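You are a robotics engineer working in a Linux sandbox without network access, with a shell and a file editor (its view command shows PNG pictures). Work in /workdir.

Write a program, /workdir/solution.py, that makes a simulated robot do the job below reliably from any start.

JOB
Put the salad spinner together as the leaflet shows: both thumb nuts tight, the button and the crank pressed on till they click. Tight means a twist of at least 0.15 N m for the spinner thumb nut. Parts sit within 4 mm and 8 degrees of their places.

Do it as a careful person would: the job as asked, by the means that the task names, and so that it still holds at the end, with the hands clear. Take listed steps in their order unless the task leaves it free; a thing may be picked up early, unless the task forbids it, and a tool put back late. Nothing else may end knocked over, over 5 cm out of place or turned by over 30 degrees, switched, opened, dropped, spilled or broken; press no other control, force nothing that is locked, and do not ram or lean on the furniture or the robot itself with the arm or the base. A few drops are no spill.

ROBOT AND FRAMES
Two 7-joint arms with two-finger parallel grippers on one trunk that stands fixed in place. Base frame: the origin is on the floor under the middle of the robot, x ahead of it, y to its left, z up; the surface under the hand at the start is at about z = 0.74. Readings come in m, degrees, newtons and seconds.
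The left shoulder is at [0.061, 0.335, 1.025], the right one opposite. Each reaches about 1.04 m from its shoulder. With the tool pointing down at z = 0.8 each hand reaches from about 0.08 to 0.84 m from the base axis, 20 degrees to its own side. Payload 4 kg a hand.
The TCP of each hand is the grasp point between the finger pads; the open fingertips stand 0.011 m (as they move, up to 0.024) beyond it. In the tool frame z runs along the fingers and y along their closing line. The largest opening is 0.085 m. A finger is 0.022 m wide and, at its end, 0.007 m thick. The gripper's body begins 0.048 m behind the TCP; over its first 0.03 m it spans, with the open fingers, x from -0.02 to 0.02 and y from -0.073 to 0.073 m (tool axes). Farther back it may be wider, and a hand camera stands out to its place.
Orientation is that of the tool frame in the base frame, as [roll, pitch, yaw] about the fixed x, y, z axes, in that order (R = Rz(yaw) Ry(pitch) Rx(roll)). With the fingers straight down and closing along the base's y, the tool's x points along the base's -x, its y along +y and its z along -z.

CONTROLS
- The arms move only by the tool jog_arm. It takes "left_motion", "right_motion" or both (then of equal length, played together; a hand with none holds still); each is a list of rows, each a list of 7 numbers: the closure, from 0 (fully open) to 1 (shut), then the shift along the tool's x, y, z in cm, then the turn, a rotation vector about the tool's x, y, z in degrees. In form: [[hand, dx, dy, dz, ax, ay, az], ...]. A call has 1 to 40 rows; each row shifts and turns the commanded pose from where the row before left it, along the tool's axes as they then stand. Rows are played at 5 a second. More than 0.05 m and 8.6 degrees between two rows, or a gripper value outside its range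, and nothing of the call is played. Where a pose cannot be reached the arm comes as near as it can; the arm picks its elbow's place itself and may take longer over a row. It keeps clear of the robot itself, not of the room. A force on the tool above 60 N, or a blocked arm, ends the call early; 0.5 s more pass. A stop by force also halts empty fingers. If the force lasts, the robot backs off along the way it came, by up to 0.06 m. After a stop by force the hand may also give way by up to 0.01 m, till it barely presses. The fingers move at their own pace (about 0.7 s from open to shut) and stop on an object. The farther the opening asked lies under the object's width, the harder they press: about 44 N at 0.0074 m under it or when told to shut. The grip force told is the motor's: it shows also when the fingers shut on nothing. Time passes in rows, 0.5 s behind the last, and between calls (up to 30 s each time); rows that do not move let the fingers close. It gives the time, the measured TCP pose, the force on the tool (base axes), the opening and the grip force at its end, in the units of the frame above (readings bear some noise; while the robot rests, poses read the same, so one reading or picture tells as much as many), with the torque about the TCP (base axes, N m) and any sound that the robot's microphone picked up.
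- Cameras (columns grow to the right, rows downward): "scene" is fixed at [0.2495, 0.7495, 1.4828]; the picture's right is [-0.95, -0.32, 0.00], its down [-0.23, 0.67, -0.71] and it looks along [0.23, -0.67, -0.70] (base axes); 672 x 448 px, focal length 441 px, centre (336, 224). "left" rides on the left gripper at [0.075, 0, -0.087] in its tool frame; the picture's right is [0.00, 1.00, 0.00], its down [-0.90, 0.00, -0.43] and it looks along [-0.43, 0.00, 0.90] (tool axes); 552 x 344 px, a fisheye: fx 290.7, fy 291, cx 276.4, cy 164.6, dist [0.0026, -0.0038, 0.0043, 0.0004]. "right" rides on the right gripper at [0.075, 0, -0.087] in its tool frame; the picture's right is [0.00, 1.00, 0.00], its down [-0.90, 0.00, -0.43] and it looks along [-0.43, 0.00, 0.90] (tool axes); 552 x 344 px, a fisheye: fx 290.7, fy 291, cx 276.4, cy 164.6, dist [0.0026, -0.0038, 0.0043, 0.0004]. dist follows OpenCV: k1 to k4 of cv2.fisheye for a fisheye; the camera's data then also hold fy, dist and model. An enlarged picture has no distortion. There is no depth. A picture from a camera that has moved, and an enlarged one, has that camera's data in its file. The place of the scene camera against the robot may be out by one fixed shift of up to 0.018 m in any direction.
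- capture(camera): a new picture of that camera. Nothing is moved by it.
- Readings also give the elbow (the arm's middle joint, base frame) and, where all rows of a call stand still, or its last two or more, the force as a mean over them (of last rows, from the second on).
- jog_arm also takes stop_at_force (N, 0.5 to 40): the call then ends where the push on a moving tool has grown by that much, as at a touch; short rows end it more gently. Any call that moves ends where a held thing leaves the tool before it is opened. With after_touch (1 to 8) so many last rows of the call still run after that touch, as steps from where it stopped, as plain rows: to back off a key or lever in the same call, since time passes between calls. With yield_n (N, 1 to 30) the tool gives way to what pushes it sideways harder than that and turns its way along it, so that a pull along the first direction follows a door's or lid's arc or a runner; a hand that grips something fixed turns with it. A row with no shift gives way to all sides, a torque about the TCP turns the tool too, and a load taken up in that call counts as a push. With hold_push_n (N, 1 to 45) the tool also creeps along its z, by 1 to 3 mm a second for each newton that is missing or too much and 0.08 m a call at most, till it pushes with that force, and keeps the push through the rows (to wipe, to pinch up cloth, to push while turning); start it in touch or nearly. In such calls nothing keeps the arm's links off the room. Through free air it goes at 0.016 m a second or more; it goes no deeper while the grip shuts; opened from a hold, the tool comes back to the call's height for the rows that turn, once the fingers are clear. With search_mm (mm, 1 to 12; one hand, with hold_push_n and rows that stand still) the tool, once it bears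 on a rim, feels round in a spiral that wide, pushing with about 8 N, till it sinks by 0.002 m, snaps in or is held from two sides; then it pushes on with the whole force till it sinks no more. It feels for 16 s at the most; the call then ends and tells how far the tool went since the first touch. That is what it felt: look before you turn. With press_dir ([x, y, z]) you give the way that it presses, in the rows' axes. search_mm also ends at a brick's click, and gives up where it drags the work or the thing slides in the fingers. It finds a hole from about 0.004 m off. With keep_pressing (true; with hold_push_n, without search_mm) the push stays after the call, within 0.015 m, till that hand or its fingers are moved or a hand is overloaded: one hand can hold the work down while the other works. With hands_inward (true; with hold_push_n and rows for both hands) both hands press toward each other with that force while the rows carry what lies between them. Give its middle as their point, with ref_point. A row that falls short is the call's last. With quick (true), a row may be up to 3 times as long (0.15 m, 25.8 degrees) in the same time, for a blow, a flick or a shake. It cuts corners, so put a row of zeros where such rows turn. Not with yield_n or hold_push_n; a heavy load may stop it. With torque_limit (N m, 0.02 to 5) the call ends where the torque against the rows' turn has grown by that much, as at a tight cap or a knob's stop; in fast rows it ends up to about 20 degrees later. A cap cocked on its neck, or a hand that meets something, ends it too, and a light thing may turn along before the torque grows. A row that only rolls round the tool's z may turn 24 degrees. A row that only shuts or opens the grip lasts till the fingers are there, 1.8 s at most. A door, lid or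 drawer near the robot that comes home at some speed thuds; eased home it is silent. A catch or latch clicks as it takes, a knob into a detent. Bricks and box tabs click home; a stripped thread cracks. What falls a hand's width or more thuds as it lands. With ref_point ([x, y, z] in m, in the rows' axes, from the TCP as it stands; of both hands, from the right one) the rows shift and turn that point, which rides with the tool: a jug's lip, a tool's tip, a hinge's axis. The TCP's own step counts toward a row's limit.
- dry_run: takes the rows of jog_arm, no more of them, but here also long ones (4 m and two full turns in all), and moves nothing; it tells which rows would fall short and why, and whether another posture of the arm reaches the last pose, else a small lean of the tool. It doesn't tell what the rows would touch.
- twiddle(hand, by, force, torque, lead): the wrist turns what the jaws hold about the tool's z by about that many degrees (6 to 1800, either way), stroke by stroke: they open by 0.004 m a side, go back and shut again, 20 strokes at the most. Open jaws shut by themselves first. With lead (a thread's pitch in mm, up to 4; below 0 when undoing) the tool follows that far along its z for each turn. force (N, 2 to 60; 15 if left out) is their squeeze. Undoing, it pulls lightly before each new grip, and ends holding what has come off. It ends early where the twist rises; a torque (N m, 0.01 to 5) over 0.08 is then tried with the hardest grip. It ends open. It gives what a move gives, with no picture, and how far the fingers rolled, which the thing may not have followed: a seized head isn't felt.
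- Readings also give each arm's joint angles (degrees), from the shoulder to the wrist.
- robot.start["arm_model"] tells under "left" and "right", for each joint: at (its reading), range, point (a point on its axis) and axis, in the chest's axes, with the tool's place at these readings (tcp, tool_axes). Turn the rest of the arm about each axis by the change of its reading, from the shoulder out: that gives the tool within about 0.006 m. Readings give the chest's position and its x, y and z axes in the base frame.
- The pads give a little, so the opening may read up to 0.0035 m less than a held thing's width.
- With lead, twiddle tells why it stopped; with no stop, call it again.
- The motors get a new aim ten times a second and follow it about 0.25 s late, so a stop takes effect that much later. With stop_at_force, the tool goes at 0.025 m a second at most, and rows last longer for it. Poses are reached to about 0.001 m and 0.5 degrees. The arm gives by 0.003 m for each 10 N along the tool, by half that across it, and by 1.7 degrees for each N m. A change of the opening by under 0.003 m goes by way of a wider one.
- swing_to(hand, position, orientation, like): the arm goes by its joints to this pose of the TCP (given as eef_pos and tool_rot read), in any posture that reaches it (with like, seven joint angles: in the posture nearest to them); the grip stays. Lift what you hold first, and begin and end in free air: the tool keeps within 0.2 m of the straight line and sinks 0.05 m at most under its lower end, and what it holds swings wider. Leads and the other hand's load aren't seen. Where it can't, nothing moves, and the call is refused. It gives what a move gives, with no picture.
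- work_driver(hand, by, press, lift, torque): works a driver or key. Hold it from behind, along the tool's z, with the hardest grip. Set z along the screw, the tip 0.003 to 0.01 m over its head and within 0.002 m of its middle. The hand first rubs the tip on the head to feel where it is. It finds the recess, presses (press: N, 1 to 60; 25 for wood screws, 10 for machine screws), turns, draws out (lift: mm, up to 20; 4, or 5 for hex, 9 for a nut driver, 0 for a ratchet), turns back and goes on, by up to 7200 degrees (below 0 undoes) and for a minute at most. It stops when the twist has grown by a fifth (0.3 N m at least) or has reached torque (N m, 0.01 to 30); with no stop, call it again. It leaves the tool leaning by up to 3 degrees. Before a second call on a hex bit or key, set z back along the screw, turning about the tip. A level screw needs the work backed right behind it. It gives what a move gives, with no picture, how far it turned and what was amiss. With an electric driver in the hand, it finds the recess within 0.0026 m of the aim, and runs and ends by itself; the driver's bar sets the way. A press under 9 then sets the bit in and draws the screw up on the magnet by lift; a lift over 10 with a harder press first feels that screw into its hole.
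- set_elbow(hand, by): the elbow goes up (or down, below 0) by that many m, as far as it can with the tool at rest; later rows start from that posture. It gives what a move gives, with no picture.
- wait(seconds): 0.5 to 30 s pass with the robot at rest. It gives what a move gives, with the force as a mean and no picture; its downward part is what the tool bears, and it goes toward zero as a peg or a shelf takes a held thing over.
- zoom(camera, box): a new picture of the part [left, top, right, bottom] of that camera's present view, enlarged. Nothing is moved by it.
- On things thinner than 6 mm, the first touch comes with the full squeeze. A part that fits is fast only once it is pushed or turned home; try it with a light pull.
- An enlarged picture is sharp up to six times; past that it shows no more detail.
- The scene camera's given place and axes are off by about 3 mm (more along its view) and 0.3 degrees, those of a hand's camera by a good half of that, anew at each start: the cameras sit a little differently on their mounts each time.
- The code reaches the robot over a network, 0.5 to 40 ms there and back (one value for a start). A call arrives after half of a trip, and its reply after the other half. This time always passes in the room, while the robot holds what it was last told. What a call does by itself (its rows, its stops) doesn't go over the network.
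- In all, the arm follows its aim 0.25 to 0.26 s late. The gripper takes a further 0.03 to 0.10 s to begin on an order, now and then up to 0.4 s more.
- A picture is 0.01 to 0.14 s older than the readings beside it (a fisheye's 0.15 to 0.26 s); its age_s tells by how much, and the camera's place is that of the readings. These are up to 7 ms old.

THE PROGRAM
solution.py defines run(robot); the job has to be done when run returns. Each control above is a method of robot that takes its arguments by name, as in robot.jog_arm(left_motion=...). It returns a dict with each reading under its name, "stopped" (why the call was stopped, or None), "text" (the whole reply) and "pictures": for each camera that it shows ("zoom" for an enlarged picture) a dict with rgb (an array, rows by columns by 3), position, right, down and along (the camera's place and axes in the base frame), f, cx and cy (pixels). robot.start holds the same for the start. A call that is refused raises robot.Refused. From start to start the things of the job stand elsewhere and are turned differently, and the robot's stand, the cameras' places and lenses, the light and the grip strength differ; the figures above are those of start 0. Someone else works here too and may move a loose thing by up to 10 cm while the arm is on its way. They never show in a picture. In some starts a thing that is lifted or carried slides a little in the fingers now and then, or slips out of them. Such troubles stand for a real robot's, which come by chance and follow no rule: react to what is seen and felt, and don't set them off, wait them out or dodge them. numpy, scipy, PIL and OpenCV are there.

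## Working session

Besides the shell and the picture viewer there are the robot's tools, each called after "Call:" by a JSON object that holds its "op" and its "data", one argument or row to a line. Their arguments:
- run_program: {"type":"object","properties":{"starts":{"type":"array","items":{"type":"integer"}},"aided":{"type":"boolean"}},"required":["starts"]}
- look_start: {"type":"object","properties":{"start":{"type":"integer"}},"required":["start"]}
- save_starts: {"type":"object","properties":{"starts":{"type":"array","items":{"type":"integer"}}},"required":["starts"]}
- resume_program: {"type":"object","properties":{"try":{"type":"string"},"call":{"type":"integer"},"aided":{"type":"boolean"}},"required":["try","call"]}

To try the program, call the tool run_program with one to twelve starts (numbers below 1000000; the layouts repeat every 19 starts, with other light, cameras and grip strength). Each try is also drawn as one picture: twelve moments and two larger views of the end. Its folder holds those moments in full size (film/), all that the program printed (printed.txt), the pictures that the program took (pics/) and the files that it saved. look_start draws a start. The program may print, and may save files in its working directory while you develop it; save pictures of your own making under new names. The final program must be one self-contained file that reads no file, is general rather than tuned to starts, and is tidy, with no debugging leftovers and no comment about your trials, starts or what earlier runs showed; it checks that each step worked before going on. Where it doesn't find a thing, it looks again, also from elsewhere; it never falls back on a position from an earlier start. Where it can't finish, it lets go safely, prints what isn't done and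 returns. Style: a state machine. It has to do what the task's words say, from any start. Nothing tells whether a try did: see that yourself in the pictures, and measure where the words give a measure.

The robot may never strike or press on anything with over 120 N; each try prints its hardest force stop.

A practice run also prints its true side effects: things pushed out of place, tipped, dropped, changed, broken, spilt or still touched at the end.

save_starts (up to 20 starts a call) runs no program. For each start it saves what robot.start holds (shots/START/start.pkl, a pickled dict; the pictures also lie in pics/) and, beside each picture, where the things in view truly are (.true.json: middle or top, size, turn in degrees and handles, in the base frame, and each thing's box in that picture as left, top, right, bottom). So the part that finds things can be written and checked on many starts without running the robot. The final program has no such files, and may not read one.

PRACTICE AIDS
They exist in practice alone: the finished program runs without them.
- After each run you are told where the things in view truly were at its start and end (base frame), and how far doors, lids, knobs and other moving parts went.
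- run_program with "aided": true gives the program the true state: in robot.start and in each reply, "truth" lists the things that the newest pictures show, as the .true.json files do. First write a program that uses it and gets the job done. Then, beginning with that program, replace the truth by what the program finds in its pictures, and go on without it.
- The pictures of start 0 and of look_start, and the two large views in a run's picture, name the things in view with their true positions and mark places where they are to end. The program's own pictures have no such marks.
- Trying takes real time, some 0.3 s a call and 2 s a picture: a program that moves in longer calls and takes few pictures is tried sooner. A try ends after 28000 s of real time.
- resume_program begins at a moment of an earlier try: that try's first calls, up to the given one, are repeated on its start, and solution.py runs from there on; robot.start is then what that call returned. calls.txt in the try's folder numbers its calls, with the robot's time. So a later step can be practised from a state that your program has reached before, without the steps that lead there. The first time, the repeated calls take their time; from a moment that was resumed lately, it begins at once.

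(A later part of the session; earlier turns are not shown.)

```bash
cd /workdir/dev; cat p6_job.py
```

```text
# ---------------------------------------------------------------- the job

LID_YAW = -90
LOOKING_HEIGHT = 1.04
SWEEP = {'left': (0.38, 0.13), 'right': (-0.34, -0.1)}
PECKS = np.vstack([np.zeros((2, 3)), circle(1.3 * MM, 0, count=6), circle(2.6 * MM, 0, count=10)])
PITCH = 1 * MM
TIGHT = 0.24
TROUBLES_PER_STEP = 8
STATES_PER_STEP = 90


class Cell:
    """The two arms and what is known of the table, with the moves and looks that the job is made of."""

    def __init__(self, robot):
        self.left, self.right = self.arms = Arm(robot, 'left'), Arm(robot, 'right')
        self.arm = self.left
        self.bowl, self.parts, self.boards = Thing(BOWL), [Thing(step.shape) for step in STEPS], []
        self.room = [-0.42, 0.6]
        self.done = 0
        self.spinner = self.seat = None
        self.grasp = self.held = None

    @property
    def step(self):
        return STEPS[self.done]

    @property
    def part(self):
        return self.parts[self.done]

    def obstacles(self, without=None):
        return Obstacles([thing for thing in [self.bowl] + self.parts + self.boards if thing is not without], *self.room)

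    def place(self, thing, T):
        """Notes where a thing is; there is room for the hand around it."""
        thing.T = T
        self.room = [min(self.room[0], thing.centre[1] - 0.085), max(self.room[1], thing.centre[0] + 0.085)]

    def place_spinner(self, T):
        self.spinner = self.bowl.T = T
        for step, part in zip(STEPS[:self.done], self.parts):
            part.T = step.pose(T)

    # moving about

    def travel(self, arm, T):
        """Takes a hand to a pose, over whatever stands in the way; the last bit down is felt for."""
        loaded = arm is self.arm and self.held is not None
        obstacles = self.obstacles(self.part if loaded else None)
        gap = round(arm.gap, 2)
        points = hand_skin(gap, gap)[0][::3]
        if loaded:
            points = np.vstack([points, apply(self.held, self.part.shape.corners)])
        way = arm.way_to(T)
        lowest = [P[2, 3] + obstacles.lift(apply(P, points)) for P in way]
        way = [shifted(P, UP * max(0, max(lowest[max(k - 1, 0):k + 2]) - P[2, 3])) for k, P in enumerate(way)]
        if way[0][2, 3] > arm.aim[2, 3] + MM:
            arm.move(way[0])
        arm.follow([P for A, B in zip([arm.aim] + way[1:], way[1:]) for P in straight(A, B, 0.046)])
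        if way[-1][2, 3] > T[2, 3] + MM:
            arm.move(T, 0.005, stop_at_force=7)

    def park(self, arm):
        y = SWEEP[arm.side][0] if self.spinner is None else self.spinner[1, 3] + 0.36 * arm.outward
        T = looking_pose(0.36, y, 1.06)
        if np.abs(arm.T - T).max() > 0.03:
            self.travel(arm, T)
            arm.raise_elbow()

    def employ(self, arm):
        """Lets an arm take over. Each has its own small errors, so it has to look at the spinner for itself."""
        if arm is not self.arm:
            self.park(self.arm)
            self.arm, self.seat = arm, None

    def arm_for(self, P):
        offside = P[1] - self.spinner[1, 3]
        return self.arm if abs(offside) < 0.03 else self.left if offside > 0 else self.right

    def let_go(self, arm, gap):
        """Opens the fingers a little and draws them out."""
        arm.set_gap(gap)
        arm.move(backed(arm.aim, 0.035), 0.012)

    # looking

    def look_from(self, T, targets=((None, 0),)):
        """Views of (point, size) targets from a pose; by default one whole view."""
        self.travel(self.arm, T)
        if self.arm.closure:
            self.arm.set_gap(Arm.OPEN)
        return [self.arm.look(P, size) for P, size in targets]

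    def look_from_two_sides(self, P, size, targets, in_the_way):
        """For each target, a pair of views."""
        pair = vantage_pair(self.arm, P, size, Obstacles(in_the_way, *self.room), LOOKING_HEIGHT)
        return [list(views) for views in zip(*(self.look_from(T, targets) for T in pair))]

    def sweep(self, arm, ahead=0.0):
        """Whole views of one arm's half of the table."""
        self.employ(arm)
        outer, inner = SWEEP[arm.side]
        stations = [(0.46, outer, 0), (0.61, outer, 15), (0.61, inner, 15), (0.46, inner, 0)]
        return [self.look_from(looking_pose(x + ahead, y, 1.06, lean))[0] for x, y, lean in stations]

    def calibrate(self, views):
        """Calibrates the working arm's camera on the disc or the lid, and corrects some earlier views of it."""
        arm = self.arm
        found = [Thing(shape, T) for shape in (DISC, LID) for _, T in sightings(shape, views, lambda P: False)[:1]]
        for thing in sorted(found, key=lambda thing: span(thing.centre, arm.shoulder))[:1]:
            P, close = thing.centre, []
            for winding, leans in ((115, (20, 8, 0)), (180, (-8,)), (245, (20, 8, 0))):
                yaw = heading(P - arm.shoulder) + winding
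                poses = [aimed(arm, looking_pose(0, 0, 1.03, lean, yaw), P, (arm.lens['cx'], 115)) for lean in leans]
                close += self.look_from(min(poses, key=lambda T: max(arm.effort(T), 1.5)), [(P, 0.22)])
            correction = calibration(thing.shape, thing.T, close)
            if correction is not None:
                arm.correction = correction
        for view in views:
            view.T = view.told @ arm.correction

    def map_boards(self, views):
        """The two boards under the parts, and the pegs that stand on one of them."""
        poses = [refine(BOARD, T, views, (6, 4, 3, 2), slack((5, 5, 1), (0.01, 0.01, 2)))
                 for score, T in spots_by_edges(BOARD, views, TABLE, 2) if score > 0.25]
        self.boards = [Thing(BOARD, T) for T in poses]
        turned = [T @ frame(about(UP, yaw)) for T in poses for yaw in (0, 180)]
        if turned:
            self.boards.append(Thing(PEGS, max(turned, key=lambda T: agreement(PEGS, T, views, 1.0)[0])))

    def leads(self, shape, views, known, top=TABLE + 0.06):
        """Likely poses of a shape in some whole views, away from the things that are known."""
        def taken(P):
            aloft = P[2] > TABLE + 0.06 and shape.size < 0.1 and span(P, self.spinner[:, 3]) > 0.09
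            return aloft or any(span(P, thing.centre) < (0.013 if shape.size < 0.1 else 0.05) for thing in known
                                if thing.shape.colour == shape.colour and (thing.shape.size < 0.1) == (shape.size < 0.1))
        return [T for _, T in sightings(shape, views, taken, top)]

    def examine(self, thing):
        """Measures a loose thing, and any small ones close by it. Tells whether it is where it was thought to be."""
        things = [thing] + [other for other in self.parts[self.done + 1:] if other.T is not None and not other.measured
                            and other.shape.size < 0.1 and span(other.centre, thing.centre) < 0.07]
        targets = [(each.centre, each.shape.size * (1.15 if each.shape.size > 0.1 else 1.6)) for each in things]
        for each, views in zip(things, self.look_from_two_sides(*targets[0], targets, self.obstacles(thing).things)):
            quality, T = measure(each.shape, each.T, views)
            rival = measure(LOOKALIKES[each.shape], each.T, views)[0] if each.shape in LOOKALIKES else 0
            each.measured = quality > max(rival, 0.54 if each.shape.size < 0.1 else 0.42)
            if each.measured:
                self.place(each, T)
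        return thing.measured

    def view_spinner(self):
        P = self.spinner[:3, 3] + UP * (0.11 if self.done > 2 else 0.065)
        return self.look_from_two_sides(P, 0.22, [(P, 0.22)], [])[0]

    def spinner_model(self, views, count):
        """The shape that the spinner is measured by after so many steps, and its height; tells the views what hides it."""
        screens = [Thing(step.shape, step.pose(self.spinner)) for step in STEPS[:count]]
        shapes = [thing.shape for thing in screens]
        if self.held is not None:
            screens.append(Thing(self.part.shape, self.arm.T @ self.held))
        for view in views:
            view.screens = screens
        shape = COVERED_LID if COVER in shapes else BARE_LID if LID in shapes else BOWL
        return shape, UP * (0 if shape is BOWL else LID_HEIGHT * MM)

    def gauge_spinner(self, views, count):
        """Measures where the spinner stands, taking it to have so many parts. Tells whether the views bear that out."""
        shape, rise = self.spinner_model(views, count)
        prior, reaches = slack((5, 5, 1), (0.01, 0.01, 5)), (2.5, 2, 1.3, 0.8, 0.5)
        spread = np.vstack([np.zeros(3), circle(4 * MM, 0, count=6), circle(8 * MM, 0, count=10)])
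        quality, T = best_fit(shape, [shifted(self.spinner, rise + by) for by in spread], views, prior, reaches)
        if not shape.round:
            turned = sorted((T @ frame(about(UP, a)) for a in range(-60, 61, 2)),
                            key=lambda S: -agreement(shape, S, views, 0.8)[0])
            quality, T = best_fit(shape, [T] + turned[:3], views, prior, reaches)
        if quality > 0.45:
            self.place_spinner(shifted(T, -rise))
            self.spinner_model(views, count)
        return quality > 0.45

    def relocate_spinner(self):
        """Looks for the spinner around its last place; gives close views of it, or none."""
        before, lidded = self.spinner, any(step.shape is LID for step in STEPS[:self.done])
        P = before[:3, 3] + UP * 0.1
        views = self.look_from_two_sides(P, 0.25, [(None, 0)], [])[0]
        for _, T in sightings(LID if lidded else BOWL, views, lambda Q: span(P, Q) > 0.15, TABLE + 0.125)[:2]:
            self.place_spinner(frame(before[:3, :3], np.r_[T[:2, 3], before[2, 3]]))
            views = self.view_spinner()
            if self.gauge_spinner(views, self.done):
                return views
        self.place_spinner(before)
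        return []

    def gauge_seat(self, views):
        """Works out where the next part goes, allowing for the play of what it goes on."""
        self.seat = self.step.pose(self.spinner)
        if self.step.onto and views:
            shape, place = self.step.onto
            T, top = self.spinner @ frame(p=np.array(place) * MM), UP * shape.height
            quality, S = best_fit(shape, [T], views, slack((1, 1, 0.4), (0.8, 0.8, 0.01)), (1.5, 1, 0.7, 0.5))
            if quality > 0.4:
                self.seat = shifted(self.seat, (apply(S, top) - apply(T, top)) * [1, 1, 0])

    def gauge_held(self):
        """Measures how the part sits in the fingers. Tells whether it has slid."""
        arm, shape = self.arm, self.part.shape
        arm.rest()
        T, axes = arm.T @ self.held, arm.T[:3, :3]
        pads = backed(arm.T, 0.006 - reach_of_tips(arm.gap))[:3, 3]
        views = [arm.look(shape.centre(T) if shape.size < 0.1 else pads, shape.size * 1.5)]
        quality, T = best_fit(shape, [T], views, slack((1, 0.3, 0.6), (0.5, 1.5, 1.5), axes), (1.5, 1, 0.7, 0.5))
        slides = [moved(T, pads, np.r_[axes @ [x * MM, 0, z * MM], axes[:, 1] * np.radians(pitch)])
                  for x in (0, -3, 3) for z in (-3, 0, 2.5, 5, 8, 11) for pitch in (0, -10, 10)]
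        slid, S = best_fit(shape, slides, views, slack((3, 0.3, 2), (0.5, 6, 3), axes))
        self.held = inv(arm.T) @ (S if slid > quality + 0.1 else T)
        return slid > quality + 0.1

    def keep_hold(self):
        """Raises Trouble where the part has left the fingers."""
        if abs(self.arm.gap - self.grasp.width) > 0.004:
            self.part.T, self.part.measured, self.held = self.arm.T @ self.held, False, None
            raise Trouble(f'the {self.part.shape.name} slipped out of the fingers')


class Job(Cell):
    """The state machine. Each state is a method that returns the next one, or None at the end."""

    def __init__(self, robot):
        super().__init__(robot)
        self.refusal, self.attitude = robot.Refused, None
        self.begin_step()

    def begin_step(self):
        self.troubles, self.states = [], 0
        self.searches, self.untried, self.rejected = 0, [], []
        self.fast, self.snaps = False, self.left.snaps + self.right.snaps

    def run(self):
        state = self.survey
        while state:
            self.states += 1
            if len(self.troubles) > TROUBLES_PER_STEP or self.states > STATES_PER_STEP:
                state = self.give_up
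            try:
                state = state()
            except (Trouble, self.refusal) as trouble:
                self.troubles.append(str(trouble))
                state = self.recover

    def survey(self):
        """Looks over the table, calibrates the cameras and notes where everything is."""
        views = []
        for arm in (self.right, self.left):
            self.park(arm)
        for arm in (self.right, self.left):
            own = self.sweep(arm, -0.03 * (len(self.troubles) % 3))
            self.calibrate(own)
            views += own
        self.map_boards(views)
        bowls = sightings(BOWL, views, lambda P: False)
        if not bowls:
            raise Trouble('the bowl was not found')
        self.place_spinner(frame(about(UP, LID_YAW), bowls[0][1][:3, 3]))
        known = [self.bowl]
        for part in sorted(self.parts, key=lambda part: -part.shape.size):
            for T in self.leads(part.shape, views, known)[:1]:
                self.place(part, T)
                known.append(part)
        return self.prepare

    def prepare(self):
        """Picks the arm for the next part, and lets it measure the part's seat."""
        if self.part.T is None:
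            return self.search
        self.employ(self.arm_for(self.part.centre))
        if self.seat is None:
            views = self.view_spinner()
            if not self.gauge_spinner(views, self.done):
                views = self.relocate_spinner()
            self.gauge_seat(views)
        return self.find

    def find(self):
        """Measures the part where it was last seen, and decides how to take it."""
        if not self.examine(self.part):
            self.rejected.append(Thing(self.part.shape, self.part.T))
            return self.search
        self.searches, self.untried, self.rejected = 0, [], []
        obstacles = self.obstacles(self.part)
        self.grasp, self.attitude = plan_fitting(self.arm, self.part, self.seat, obstacles), None
        if self.grasp is None:
            plan = plan_turning(self.arm, self.part, obstacles)
            if plan is None:
                raise Trouble(f'the {self.part.shape.name} cannot be reached where it is')
            self.grasp, self.attitude = plan
        return self.take

    def search(self):
        """Looks for a part that is not where it was: around there first, then all over the table."""
        part = self.part
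        if not self.untried:
            if self.searches > 3:
                self.searches, self.rejected = 0, []
                raise Trouble(f'the {part.shape.name} was not found')
            if self.searches == 0 and part.T is not None:
                P = np.r_[part.centre[:2], TABLE + 0.02]
                views = self.look_from_two_sides(P, 0.2, [(None, 0)], self.obstacles(part).things)[0]
            else:
                order = sorted(self.arms, key=lambda arm: arm is not self.arm)
                views = [view for arm in order for view in self.sweep(arm, (0, 0, -0.06, 0.04)[self.searches])]
            known = [self.bowl] + self.parts[:self.done] + [other for other in self.parts[self.done + 1:]
                                                            if other.measured or other.shape is part.shape]
            known = [thing for thing in known if thing.T is not None] + self.rejected * (self.searches > 0)
            self.untried = self.leads(part.shape, views, known, TABLE + 0.16)[:3]
            self.searches += 1
        if not self.untried:
            return self.search
        part.T = self.untried.pop(0)
        return self.prepare

    def take(self):
        """Has a last close look at the part, closes the fingers on it and lifts it."""
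        arm, part, grasp = self.arm, self.part, self.grasp
        arm.open_with_next_move(grasp.gap)
        self.travel(arm, backed(part.T @ grasp.hand, 0.035))
        handle = apply(part.T, np.r_[grasp.handle.at, grasp.handle.high] * MM)
        views = [arm.look(part.centre if part.shape.size < 0.1 else handle, part.shape.size * 1.5)]
        quality, T = best_fit(part.shape, [part.T], views, slack((1, 1, 0.5), (1.5, 1.5, 1.5)), (1.5, 1, 0.7, 0.5))
        if upside_down(part.shape, T, views):
            part.T = part.shape.flipped(T)
            raise Trouble(f'the {part.shape.name} lies the other way round')
        if quality > 0.3:
            part.T = T
        elif len(self.troubles) < 2:
            part.measured = False
            raise Trouble(f'the {part.shape.name} is no longer where it was')
        hand = part.T @ grasp.hand
        part.failed.append(hand[:3, :3])
        if arm.feel(backed(hand, 0.02), step=0.005) or arm.feel(hand, step=0.002):
            if (hand - arm.T)[:3, 3] @ hand[:3, 2] > 0.0025:
                raise Trouble(f'the fingers met something on their way to the {part.shape.name}')
            arm.move(backed(arm.aim, MM))
        arm.set_gap(0)
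        if abs(arm.gap - grasp.width) > 0.003:
            raise Trouble(f'the fingers did not close well on the {part.shape.name}')
        part.failed.pop()
        self.held = grasp.centred(inv(arm.T) @ part.T)
        arm.move(shifted(arm.aim, UP * 0.016), 0.004)
        self.keep_hold()
        return self.carry if self.attitude is None else self.put_down

    def put_down(self):
        """Sets the held part on a free spot, in an attitude from which it can be taken well."""
        arm, shape, hand = self.arm, self.part.shape, inv(self.held)
        spots = [(3, np.r_[self.part.centre[:2], max(shape.lowest(self.part.T), TABLE)])]
        for board in self.boards[:2]:
            grid = apply(board.T, np.array(list(itertools.product(range(-105, 106, 30), range(-105, 106, 30), [8]))) * MM)
            spots += [(8 * span(P, arm.T[:, 3]), P) for P in grid]
        R = resting_attitudes(self.part, hand[:3, 1])[0][1] if self.attitude is None else self.attitude
        T = plan_putting_down(arm, shape, hand, self.grasp.width, R, spots, self.obstacles(self.part),
                              heading(self.step.pose(self.spinner)[:, 0]))
        T = self.part.T if T is None else T
        self.travel(arm, shifted(T @ hand, UP * 0.018))
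        self.keep_hold()
        arm.feel(shifted(T @ hand, UP * -0.008), 4)
        self.keep_hold()
        self.part.T, self.held = arm.T @ self.held, None
        self.let_go(arm, self.grasp.release)
        return self.prepare

    def hover(self):
        """The hand's pose with the held part a little above its seat."""
        hand = inv(self.held)
        obstacles = self.obstacles(self.part)
        seat = plan_seating(self.arm, self.part.shape, hand, self.grasp.width, self.seat, obstacles)[1]
        if seat is None:
            raise Trouble(f'the {self.part.shape.name} sits badly in the fingers')
        return shifted(seat @ hand, UP * (self.step.entry + 18) * MM)

    def carry(self):
        self.travel(self.arm, self.hover())
        self.keep_hold()
        return self.fit

    def take_aim(self):
        """From above the seat, measures the part in the fingers and, where it leaves the sight free, the seat."""
        arm, shape = self.arm, self.part.shape
        self.keep_hold()
        if self.gauge_held():
            arm.move(self.hover(), 0.005, stop_at_force=7)
            self.gauge_held()
        if shape.size < 0.1:
            views = [arm.look(self.seat[:3, 3] + UP * self.step.entry * MM, 0.15)]
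            model, rise = self.spinner_model(views, self.done)
            quality, T = best_fit(model, [shifted(self.spinner, rise)], views, slack((1.5, 1.5, 0.3), (0.01, 0.01, 1)))
            if quality > 0.4:
                self.place_spinner(shifted(T, -rise))
                self.gauge_seat(views)

    def fit(self):
        """Lowers the part into its seat by touch; where it stands on something, tries again a little aside."""
        arm, step = self.arm, self.step
        legs = ((step.entry + 9, 3), (step.entry + 3, 2), (step.rest - 5, 1))
        for attempt, aside in enumerate(PECKS):
            if attempt in (0, 1, 8):
                self.take_aim()
            turn = swing((arm.aim @ self.held)[:3, 2], UP) @ (arm.aim @ self.held)[:3, :3]
            seat = frame(turn if step.shape.round else self.seat[:3, :3], self.seat[:3, 3] + aside)
            goal = seat @ inv(self.held)
            arm.move(frame(goal[:3, :3], np.r_[goal[:2, 3], max(arm.aim[2, 3], goal[2, 3] + legs[1][0] * MM)]), 0.004)
            met = any(arm.feel(shifted(goal, UP * height * MM), step=pace * MM) for height, pace in legs
                      if goal[2, 3] + height * MM < arm.aim[2, 3] - MM)
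            self.keep_hold()
            above = (arm.T[2, 3] - goal[2, 3]) / MM
            if above < step.rest + 3.2:
                if not met:
                    arm.feel(shifted(arm.aim, UP * -0.005))
                self.part.T, self.held = arm.T @ self.held, None
                self.let_go(arm, self.grasp.release)
                return self.check
            rise = step.entry + (18 if attempt + 1 in (1, 8) else 3)
            arm.move(shifted(arm.aim, UP * max(rise - above, 3) * MM), 0.004)
            if above > step.entry + 8:
                break
        raise Trouble(f'the {step.shape.name} does not go into its place')

    def check(self):
        """Looks whether the part sits in its place, and goes on to what is left to do."""
        step, part = self.step, self.part
        views = self.view_spinner()
        before = self.spinner
        if not (self.gauge_spinner(views, self.done + 1) and self.sits(views)):
            self.place_spinner(before)
            self.seat, part.measured = None, False
            if self.gauge_spinner(views, self.done):
                self.gauge_seat(views)
            return self.prepare
        self.fast |= step.finish == 'press' and self.left.snaps + self.right.snaps > self.snaps
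        if step.finish and not self.fast:
            return self.screw if step.finish == 'screw' else self.press
        self.done += 1
        self.place_spinner(self.spinner)
        self.begin_step()
        if self.done == len(STEPS):
            return self.finish
        self.gauge_seat(views)
        return self.prepare

    def sits(self, views):
        step, shape = self.step, self.step.shape
        seat = step.pose(self.spinner)
        starts = [shifted(seat, UP * height * MM) for height in {0, step.rest}]
        quality, T = best_fit(shape, starts, views, slack((1.5, 1.5, 3), (3, 3, 5)))
        high = (T - seat)[2, 3] / MM - (0 if self.fast else step.rest)
        if quality > 0.35 and span(T[:, 3], seat[:, 3]) < 0.003 and high < 3 and tilt(T) < 5:
            self.part.T = T
            return True
        return False

    def press(self):
        """Presses the part home with the shut fingertips."""
        arm, shape = self.arm, self.part.shape
        top = apply(self.part.T, UP * shape.bodies[0].high)
        poses = [frame(tool_down(yaw), top + UP * reach_of_tips(0)) for yaw in range(0, 360, 15)]
        obstacles = self.obstacles()
        T = min(poses, key=lambda T: arm.effort(T) + obstacles.cost(shifted(T, UP * 0.005), 0, 0))
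        arm.open_with_next_move(0)
        self.travel(arm, shifted(T, UP * 0.02))
        arm.feel(shifted(T, UP * 0.004), step=0.003)
        snaps = arm.snaps
        for force in (16, 28):
            if not self.fast:
                arm.feel(shifted(T, UP * -0.016), force)
                self.fast = arm.snaps > snaps
        arm.move(shifted(arm.aim, UP * 0.035), 0.012)
        if not self.fast:
            raise Trouble(f'the {shape.name} did not click')
        return self.check

    def hold_cover(self):
        """The right hand holds the cover by its end, from the side, so that the spinner cannot turn."""
        arm, R = self.right, self.spinner[:3, :3]
        z, y = R @ [-np.sin(np.radians(60)), 0, -0.5], R[:, 1]
        y = y * -np.sign(np.cross(y, z)[2])
        hand = backed(frame(np.c_[np.cross(y, z), y, z], apply(self.spinner, np.array([62, 0, 123]) * MM)), 0.02)
        arm.open_with_next_move(0.068)
        self.travel(arm, backed(hand, 0.045))
        if arm.feel(backed(hand, 0.02), step=0.005) or arm.feel(hand, step=0.003):
            raise Trouble('the right hand met something on its way to the cover')
        arm.set_gap(0)
        if abs(arm.gap - COVER.handles[0].width * MM) > 0.003:
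            raise Trouble('the right hand did not get hold of the cover')

    def screw(self):
        """The left hand runs the nut down stroke by stroke and tightens it, while the right one holds the spinner."""
        self.employ(self.left)
        arm, nut, gap = self.left, self.part, 0.031

        def hand():
            P = nut.T[:3, 3] + UP * (NUT.handles[0].tips * MM + reach_of_tips(0.025))
            return frame(tool_down(heading(P - arm.shoulder) + 262), P)

        arm.open_with_next_move(gap + 0.004)
        self.travel(arm, backed(hand(), 0.035))
        self.hold_cover()
        quality, T = best_fit(NUT, [shifted(levelled(NUT, nut.T), by) for by in PECKS[1:]], [arm.look(nut.centre, 0.05)],
                              slack((3, 3, 0.4), (0.01, 0.01, 0.01)))
        if quality < 0.3:
            raise Trouble('the thumb nut was not found on its stud')
        nut.T = T
        if arm.feel(backed(hand(), 0.015), step=0.004) or arm.feel(hand(), step=0.002):
            raise Trouble('the fingers met something on their way to the thumb nut')
        seat = self.step.pose(self.spinner)
        for _ in range(24):
            arm.set_gap(0)
            if abs(arm.gap - 0.025) > 0.003:
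                raise Trouble('the fingers did not close well on the thumb nut')
            turns_left = (nut.T - seat)[2, 3] / PITCH
            turned = self.stroke(168, 21 if turns_left > 2 else 6)
            if self.fast:
                break
            nut.T = shifted(nut.T, -UP * PITCH * turned / 360 * (turns_left > -1))
            arm.set_gap(gap)
            arm.twist(-turned, 21)
            arm.move(hand())
        self.let_go(arm, gap)
        self.let_go(self.right, 0.068)
        self.park(self.right)
        if not self.fast:
            raise Trouble('the thumb nut does not get tight')
        return self.check

    def stroke(self, degrees, pace):
        """Turns the gripped nut on, in small steps where it resists, till it is tight. Gives the angle turned."""
        arm, start = self.left, self.left.aim

        def turned():
            return np.degrees(rotvec(start[:3, :3].T @ arm.aim[:3, :3]))[2]

        while turned() < degrees - 3 and not self.fast and arm.twist(degrees - turned(), pace, PITCH, torque_limit=0.12):
            for count in range(30):
                arm.twist(1.5, 1.5)
                arm.rest()
                self.fast = arm.moment[2] > TIGHT
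                if self.fast or turned() > degrees or (count > 3 and arm.moment[2] < 0.06):
                    break
        return turned()

    def recover(self):
        """After a trouble: gets the hands free, and looks how far the step has come."""
        if self.held is not None:
            self.keep_hold()
            return self.put_down
        self.free_hands()
        if self.spinner is None or self.done == len(STEPS):
            return self.finish if self.done else self.survey
        near = self.part.T is not None and span(self.part.centre, self.spinner[:, 3]) < 0.1
        return self.check if near else self.prepare

    def free_hands(self):
        for arm in self.arms:
            if arm.T[2, 3] < 0.96:
                self.let_go(arm, arm.gap + 0.008 * (arm.closure == 1))
            if arm is not self.arm:
                self.park(arm)

    def finish(self):
        for arm in self.arms:
            self.park(arm)
        print('The salad spinner is put together.')

    def give_up(self):
        """Lets go safely and tells what is not done."""
        for move in [self.put_down] * (self.held is not None) + [self.free_hands, lambda: self.park(self.arm)]:
            try:
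                move()
            except (Trouble, self.refusal):
                self.held = None
        print('Stopped:', '; '.join(dict.fromkeys(self.troubles)) or 'the part does not stay in its place')
        print('Not done:', ', '.join(step.shape.name for step in STEPS[self.done:]) or 'parking the hands')


def run(robot):
    Job(robot).run()
```

```bash
cd /workdir/dev; cat h.py; cat replay.py; cat /tmp/k1.py; cat seg py
```

```text
# ---- development harness
import pickle, time, sys, os, traceback
LOG = sys.stdout if 'DEVLOG' in os.environ else open('log.txt', 'w', buffering=1)
np.set_printoptions(precision=1, suppress=True, linewidth=220)
TRUE_NAMES = {'bowl': 'spinner bowl', 'basket': 'spinner basket', 'lid': 'spinner lid', 'thumb nut': 'spinner thumb nut', 'crank': 'spinner crank', 'bare lid': 'spinner lid', 'covered lid': 'spinner lid'}
SHAPES = {k: v for k, v in list(globals().items()) if isinstance(v, Shape)}
def say(*a): print(*a, file=LOG)
def show(shape, T): return '%s c%s foot%.1f tilt%.1f yaw%.1f' % (shape.name, shape.centre(T) * 1e3, T[2, 3] * 1e3, tilt(T), heading(T[:, 0]))
class Proxy:
    def __init__(self, robot, n=0):
        self.robot, self.start, self.Refused, self.n, self.truth, self.t = robot, robot.start, robot.Refused, n, [], 0
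        self.out = None if 'DEVLOG' in os.environ else open('replies.pkl', 'wb')
        self.keep(robot.start)
    def keep(self, r):
        if self.out:
            r = dict(r)
            if r.get('pictures'): r['pictures'] = {k: dict(p, rgb=cv2.imencode('.png', p['rgb'])[1]) for k, p in r['pictures'].items()}
            pickle.dump((self.n, r), self.out); self.out.flush()
    def __getattr__(self, name):
        def call(**kw):
            self.n += 1
            try: r = getattr(self.robot, name)(**kw)
            except self.Refused as e:
                say('  #%d %s REFUSED %s' % (self.n, name, e)); self.keep(dict(refused=str(e))); raise
            self.keep(r); self.t = r.get('time', self.t)
            if r.get('truth'): self.truth = r['truth']
            side = kw.get('hand') or kw.get('camera') or ('left' if 'left_motion' in kw else 'right' if 'right_motion' in kw else self.__dict__.get('side', 'left'))
            self.side = side; rows = kw.get(side + '_motion'); k = side + '_'
            opts = ' '.join('%s=%s' % (a[:4], b) for a, b in kw.items() if 'motion' not in a and a not in ('camera', 'hand'))
            extra = ' '.join(l for l in r.get('text', '').split('\n') if not l.startswith(('left_', 'right_', 'chest', 'time', 'left joints', 'right joints', 'truth')))[:200]
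            if name in ('zoom', 'capture') or k + 'eef_pos' not in r: say('  #%d %s %s %s' % (self.n, name, side[0], opts))
            else:
                l, y = lean_and_yaw(Rotation.from_euler('xyz', r[k + 'tool_rot'], degrees=True).as_matrix())
                say('  #%d %.0fs %s %s%s %s' % (self.n, self.t, side[0], name[:4], len(rows) if rows else '', opts), np.array(r[k + 'eef_pos']) * 1e3, 'yaw%.1f' % y, np.degrees(l[:2]), 'F', np.array(r[k + 'force']), 'Mz%.2f gap%.1f/%.0fN j7 %.0f el' % (r[k + 'moment'][2], r[k + 'finger_gap'] * 1e3, r[k + 'gripper_force'], r[k + 'joint angles'][6]), np.round(np.array(r[k + 'elbow']) * 100).astype(int), extra)
            return r
        return call
def versus(shape, T):
    L = [t for t in (PROXY.truth if PROXY else []) if t['name'] == TRUE_NAMES.get(shape.name, shape.name)]
    if not L: return ''
    t = min(L, key=lambda t: np.linalg.norm(t['centre'] - shape.centre(T)))
    d = (shape.centre(T) - t['centre']) * 1e3; d[2] = (shape.lowest(T) - t['foot_top_z'][0]) * 1e3
    return '| err %s true tilt %s yaw %s' % (d, t.get('tilt'), t.get('yaw'))
DEPTH = [0]
def traced(name):
    f = globals()[name]
    def g(*a, **k):
        DEPTH[0] += 1; t0 = time.process_time()
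        try: r = f(*a, **k)
        finally: DEPTH[0] -= 1
        if not DEPTH[0]:
            if name in ('measure', 'best_fit'): say('    %s[%s] q%.2f' % (name, sys._getframe(1).f_code.co_name, r[0]), show(a[0], r[1]), versus(a[0], r[1]))
            elif name == 'calibration': say('    calibration', None if r is None else (r[:3, 3] * 1e3, np.degrees(rotvec(r[:3, :3])) * 10))
            elif name == 'sightings': say('    sightings', a[0].name, [('%.2f' % q, a[0].centre(T) * 1e3) for q, T in r[:4]])
            elif name in ('plan_fitting', 'plan_turning'):
                G = r if name == 'plan_fitting' or r is None else r[0]
                say('    ' + name, None if G is None else ('w', G.width, 'gap', G.gap, 'tcp', G.hand[:3, 3] * 1e3, 'lean %.0f' % angle(G.hand[:3, 2], -UP), 'slant %.0f' % angle((a[1].T @ G.hand)[:3, 2], -UP)), '%.1fs' % (time.process_time() - t0))
            elif name == 'plan_putting_down': say('    plan_putting_down', None if r is None else show(a[1], r))
        return r
    globals()[name] = g
for _n in 'measure best_fit calibration sightings plan_fitting plan_turning plan_putting_down'.split(): traced(_n)
class Saver(pickle.Pickler):
    def persistent_id(self, o):
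        if isinstance(o, Shape): return [k for k, v in SHAPES.items() if v is o][0]
        if isinstance(o, Proxy): return 'proxy'
        if o is PROXY.Refused: return 'refused'
        for c in (Thing, Arm, Grasp, Handle):
            if o is c: return 'class:' + c.__name__
class Loader(pickle.Unpickler):
    def persistent_load(self, k): return PROXY if k == 'proxy' else PROXY.Refused if k == 'refused' else globals()[k[6:]] if k.startswith('class:') else SHAPES[k]
STATE_NAMES = 'survey prepare find search take put_down carry fit check press screw recover finish give_up'.split()
def instrument(job):
    for n in STATE_NAMES:
        def w(n=n, f=getattr(job, n)):
            say('== %d %s %s call %d' % (job.done, STEPS[min(job.done, 12)].shape.name, n, PROXY.n))
            if PROXY.out:
                os.makedirs('states', exist_ok=True)
                with open('states/%04d_%s.pkl' % (PROXY.n, n), 'wb') as o: Saver(o).dump({k: v for k, v in job.__dict__.items() if k not in STATE_NAMES})
            if job.done >= STOP_AT: return None
            try: return f()
            except Trouble as e: say('   TROUBLE', job.done, n, e); NOTES.append('%d:%s:%s' % (job.done, n, str(e)[-28:])); raise
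            finally:
                if n in ('search', 'put_down'): NOTES.append('%d:%s' % (job.done, n))
        setattr(job, n, w)
NOTES, STOP_AT, RESUME, PROXY = [], 99, None, None
def run(robot):
    global PROXY
    PROXY = Proxy(robot)
    if RESUME:
        job = Job.__new__(Job); path = RESUME(robot) if callable(RESUME) else RESUME
        job.__dict__.update(Loader(open(path, 'rb')).load()); PROXY.n, first = int(os.path.basename(path)[:4]), os.path.basename(path)[5:-4]
        instrument(job); survey = job.survey
        def once(): job.survey = survey; return getattr(job, first)
        job.survey = once
    else:
        job = Job(PROXY); instrument(job)
    try: job.run()
    except Exception: say(traceback.format_exc()); print(traceback.format_exc()[-400:])
    print('done', job.done, 'calls', PROXY.n, 'cpu %.0f' % time.process_time(), *NOTES)
"""replay.py RUNDIR STATEFILE : runs one state offline on the logged replies"""
import os,sys,glob
os.environ.setdefault('DEVLOG','/dev/stdout')
exec(open('/workdir/dev/lib.py').read())
exec(compile(open('/workdir/dev/h.py').read(),'h.py','exec'))
def replies(d):
    out={}; f=open(d+'/replies.pkl','rb')
    while True:
        try: n,r=pickle.load(f)
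        except EOFError: return out
        out[n]=r
def decoded(r):
    r=dict(r)
    if r.get('pictures'): r['pictures']={k:dict(p,rgb=cv2.imdecode(p['rgb'],1)) for k,p in r['pictures'].items()}
    return r
class Tape:
    class Refused(Exception): pass
    def __init__(s,d,n): s.R=replies(d); s.n=n; s.start=decoded(s.R[min(s.R)])
    def __getattr__(s,name):
        def call(**kw):
            s.n+=1; r=decoded(s.R[s.n])
            if 'refused' in r: raise s.Refused(r['refused'])
            return r
        return call
def rundir(run,s): return glob.glob(f'/workdir/runs/{run:03d}_start{s}')[0]
def state(run,s,n,name='*'):
    global PROXY
    d=rundir(run,s); PROXY=Proxy(Tape(d,n),n); job=Job.__new__(Job)
    job.__dict__.update(Loader(open(sorted(glob.glob(f'{d}/states/{n:04d}_{name}.pkl'))[0],'rb')).load()); return job
def states(run,s,name): return [int(os.path.basename(f)[:4]) for f in sorted(glob.glob(f'{rundir(run,s)}/states/*_{name}.pkl'))]
def quiet():
    global LOG; LOG=open(os.devnull,'w')
def spy(name,store):
    f=globals()[name]
    def g(*a,**k):
        r=f(*a,**k); store.append((a,r)); return r
    globals()[name]=g
from replay import *
import re
quiet()
class Kin:
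    def __init__(s,st,side):
        m=st['arm_model'][side]; s.q0=np.radians(m['at']); C=frame(np.array(st['chest axes']).T,st['chest position'])
        s.P=apply(C,m['point']); s.A=unit(np.array(m['axis'])@C[:3,:3].T); s.T=C@frame(np.array(m['tool_axes']).T,m['tcp']); s.rng=np.radians(m['range'])
    def fk(s,q):
        G=np.eye(4); P=[];A=[]
        for p,a,d in zip(s.P,s.A,q-s.q0):
            P.append(apply(G,p)); A.append(G[:3,:3]@a); R=rot(a*d); G=G@frame(R,p-R@p)
        T=G@s.T; P=np.array(P);A=np.array(A)
        return T,np.vstack([np.cross(A,T[:3,3]-P).T,A.T]),P[3]
    def go(s,q,T,w):
        for _ in range(4):
            C,J,e=s.fk(q); d=np.r_[T[:3,3]-C[:3,3],rotvec(T[:3,:3]@C[:3,:3].T)]
            q=q+w*(np.linalg.pinv(J*w)@d)
        return q
if __name__=='__main__':
  rows=[]
  for s in (0,2,3):
    R=replies(rundir(15,s)); job=state(15,s,0); st=R[0]
    L={int(m[1]):l for l in open(rundir(15,s)+'/log.txt') if (m:=re.match(r'  #(\d+) ',l))}
    for a in job.arms:
        K=Kin(st,a.side); q=K.q0; a.read(st); a.aim=a.T
        for n,r in R.items():
            if 'left_elbow' not in r or n==0: continue
            q1=np.radians(r[a.side+'_joint angles']); A=a.T; w0=a.winding; a.read(r); B=a.T
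            if np.abs(A-B).max()>.05 and 'jog' in L[n] and not r['stopped'] and 'reach' not in r['text'] and len(rows)<2000:
                a.aim=A; w1=a.winding; a.winding=w0; way=a.way_to(B); a.winding=w1; T0=K.fk(q)[0]; off=inv(A)@T0
                rows.append((K,q,q1,[T@off for T in way[1:]],n,s,a.side))
            q=q1
  rows=rows[::3]
  for w in ([1]*7,[1,1,1,1,2,2,2],[1,1,1,1,1,1,.5],[.5,.5,1,1,1,1,1]):
    E=[]
    for K,q,q1,way,n,s,side in rows:
        p=q
        for T in way: p=K.go(p,T,np.array(w,float))
        E.append(np.linalg.norm(K.fk(p)[2]-K.fk(q1)[2]))
    print(w,len(E),np.percentile(E,[50,75,90,100])*1e3)
    if w==[1]*7: E0=E
  for i in np.argsort(E0)[-8:]:
    K,q,q1,way,n,s,side=rows[i]; p=q
    for T in way: p=K.go(p,T,np.ones(7))
    print(s,side,n,np.degrees(q).round(),'true',np.degrees(q1).round(),'pred',np.degrees(p).round())
#!/bin/bash
# seg RUN_START 'from' 'to'
awk "/$2/{f=1} f{print} f&&/$3/&&!/$2/{exit}" /workdir/runs/$1/log.txt | grep -v "wait\|zoom" | sed -E 's/ el \[[^]]*\]//; s/stopped in row ([0-9]+)[^:]*: (.{22}).*/STOP\1 \2/; s/ j7 [-0-9]+//; s/Mz[-0-9.]+ //; s/ +/ /g; s/\[ /[/g; s/ \]/]/g; s/best_fit//; s/true tilt/tt/; s/stop=/s/' | cut -c1-170
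#!/bin/bash
rm -f /workdir/m.png; PYTHONPATH=/workdir/dev:$PYTHONPATH exec python3 "$@"
```

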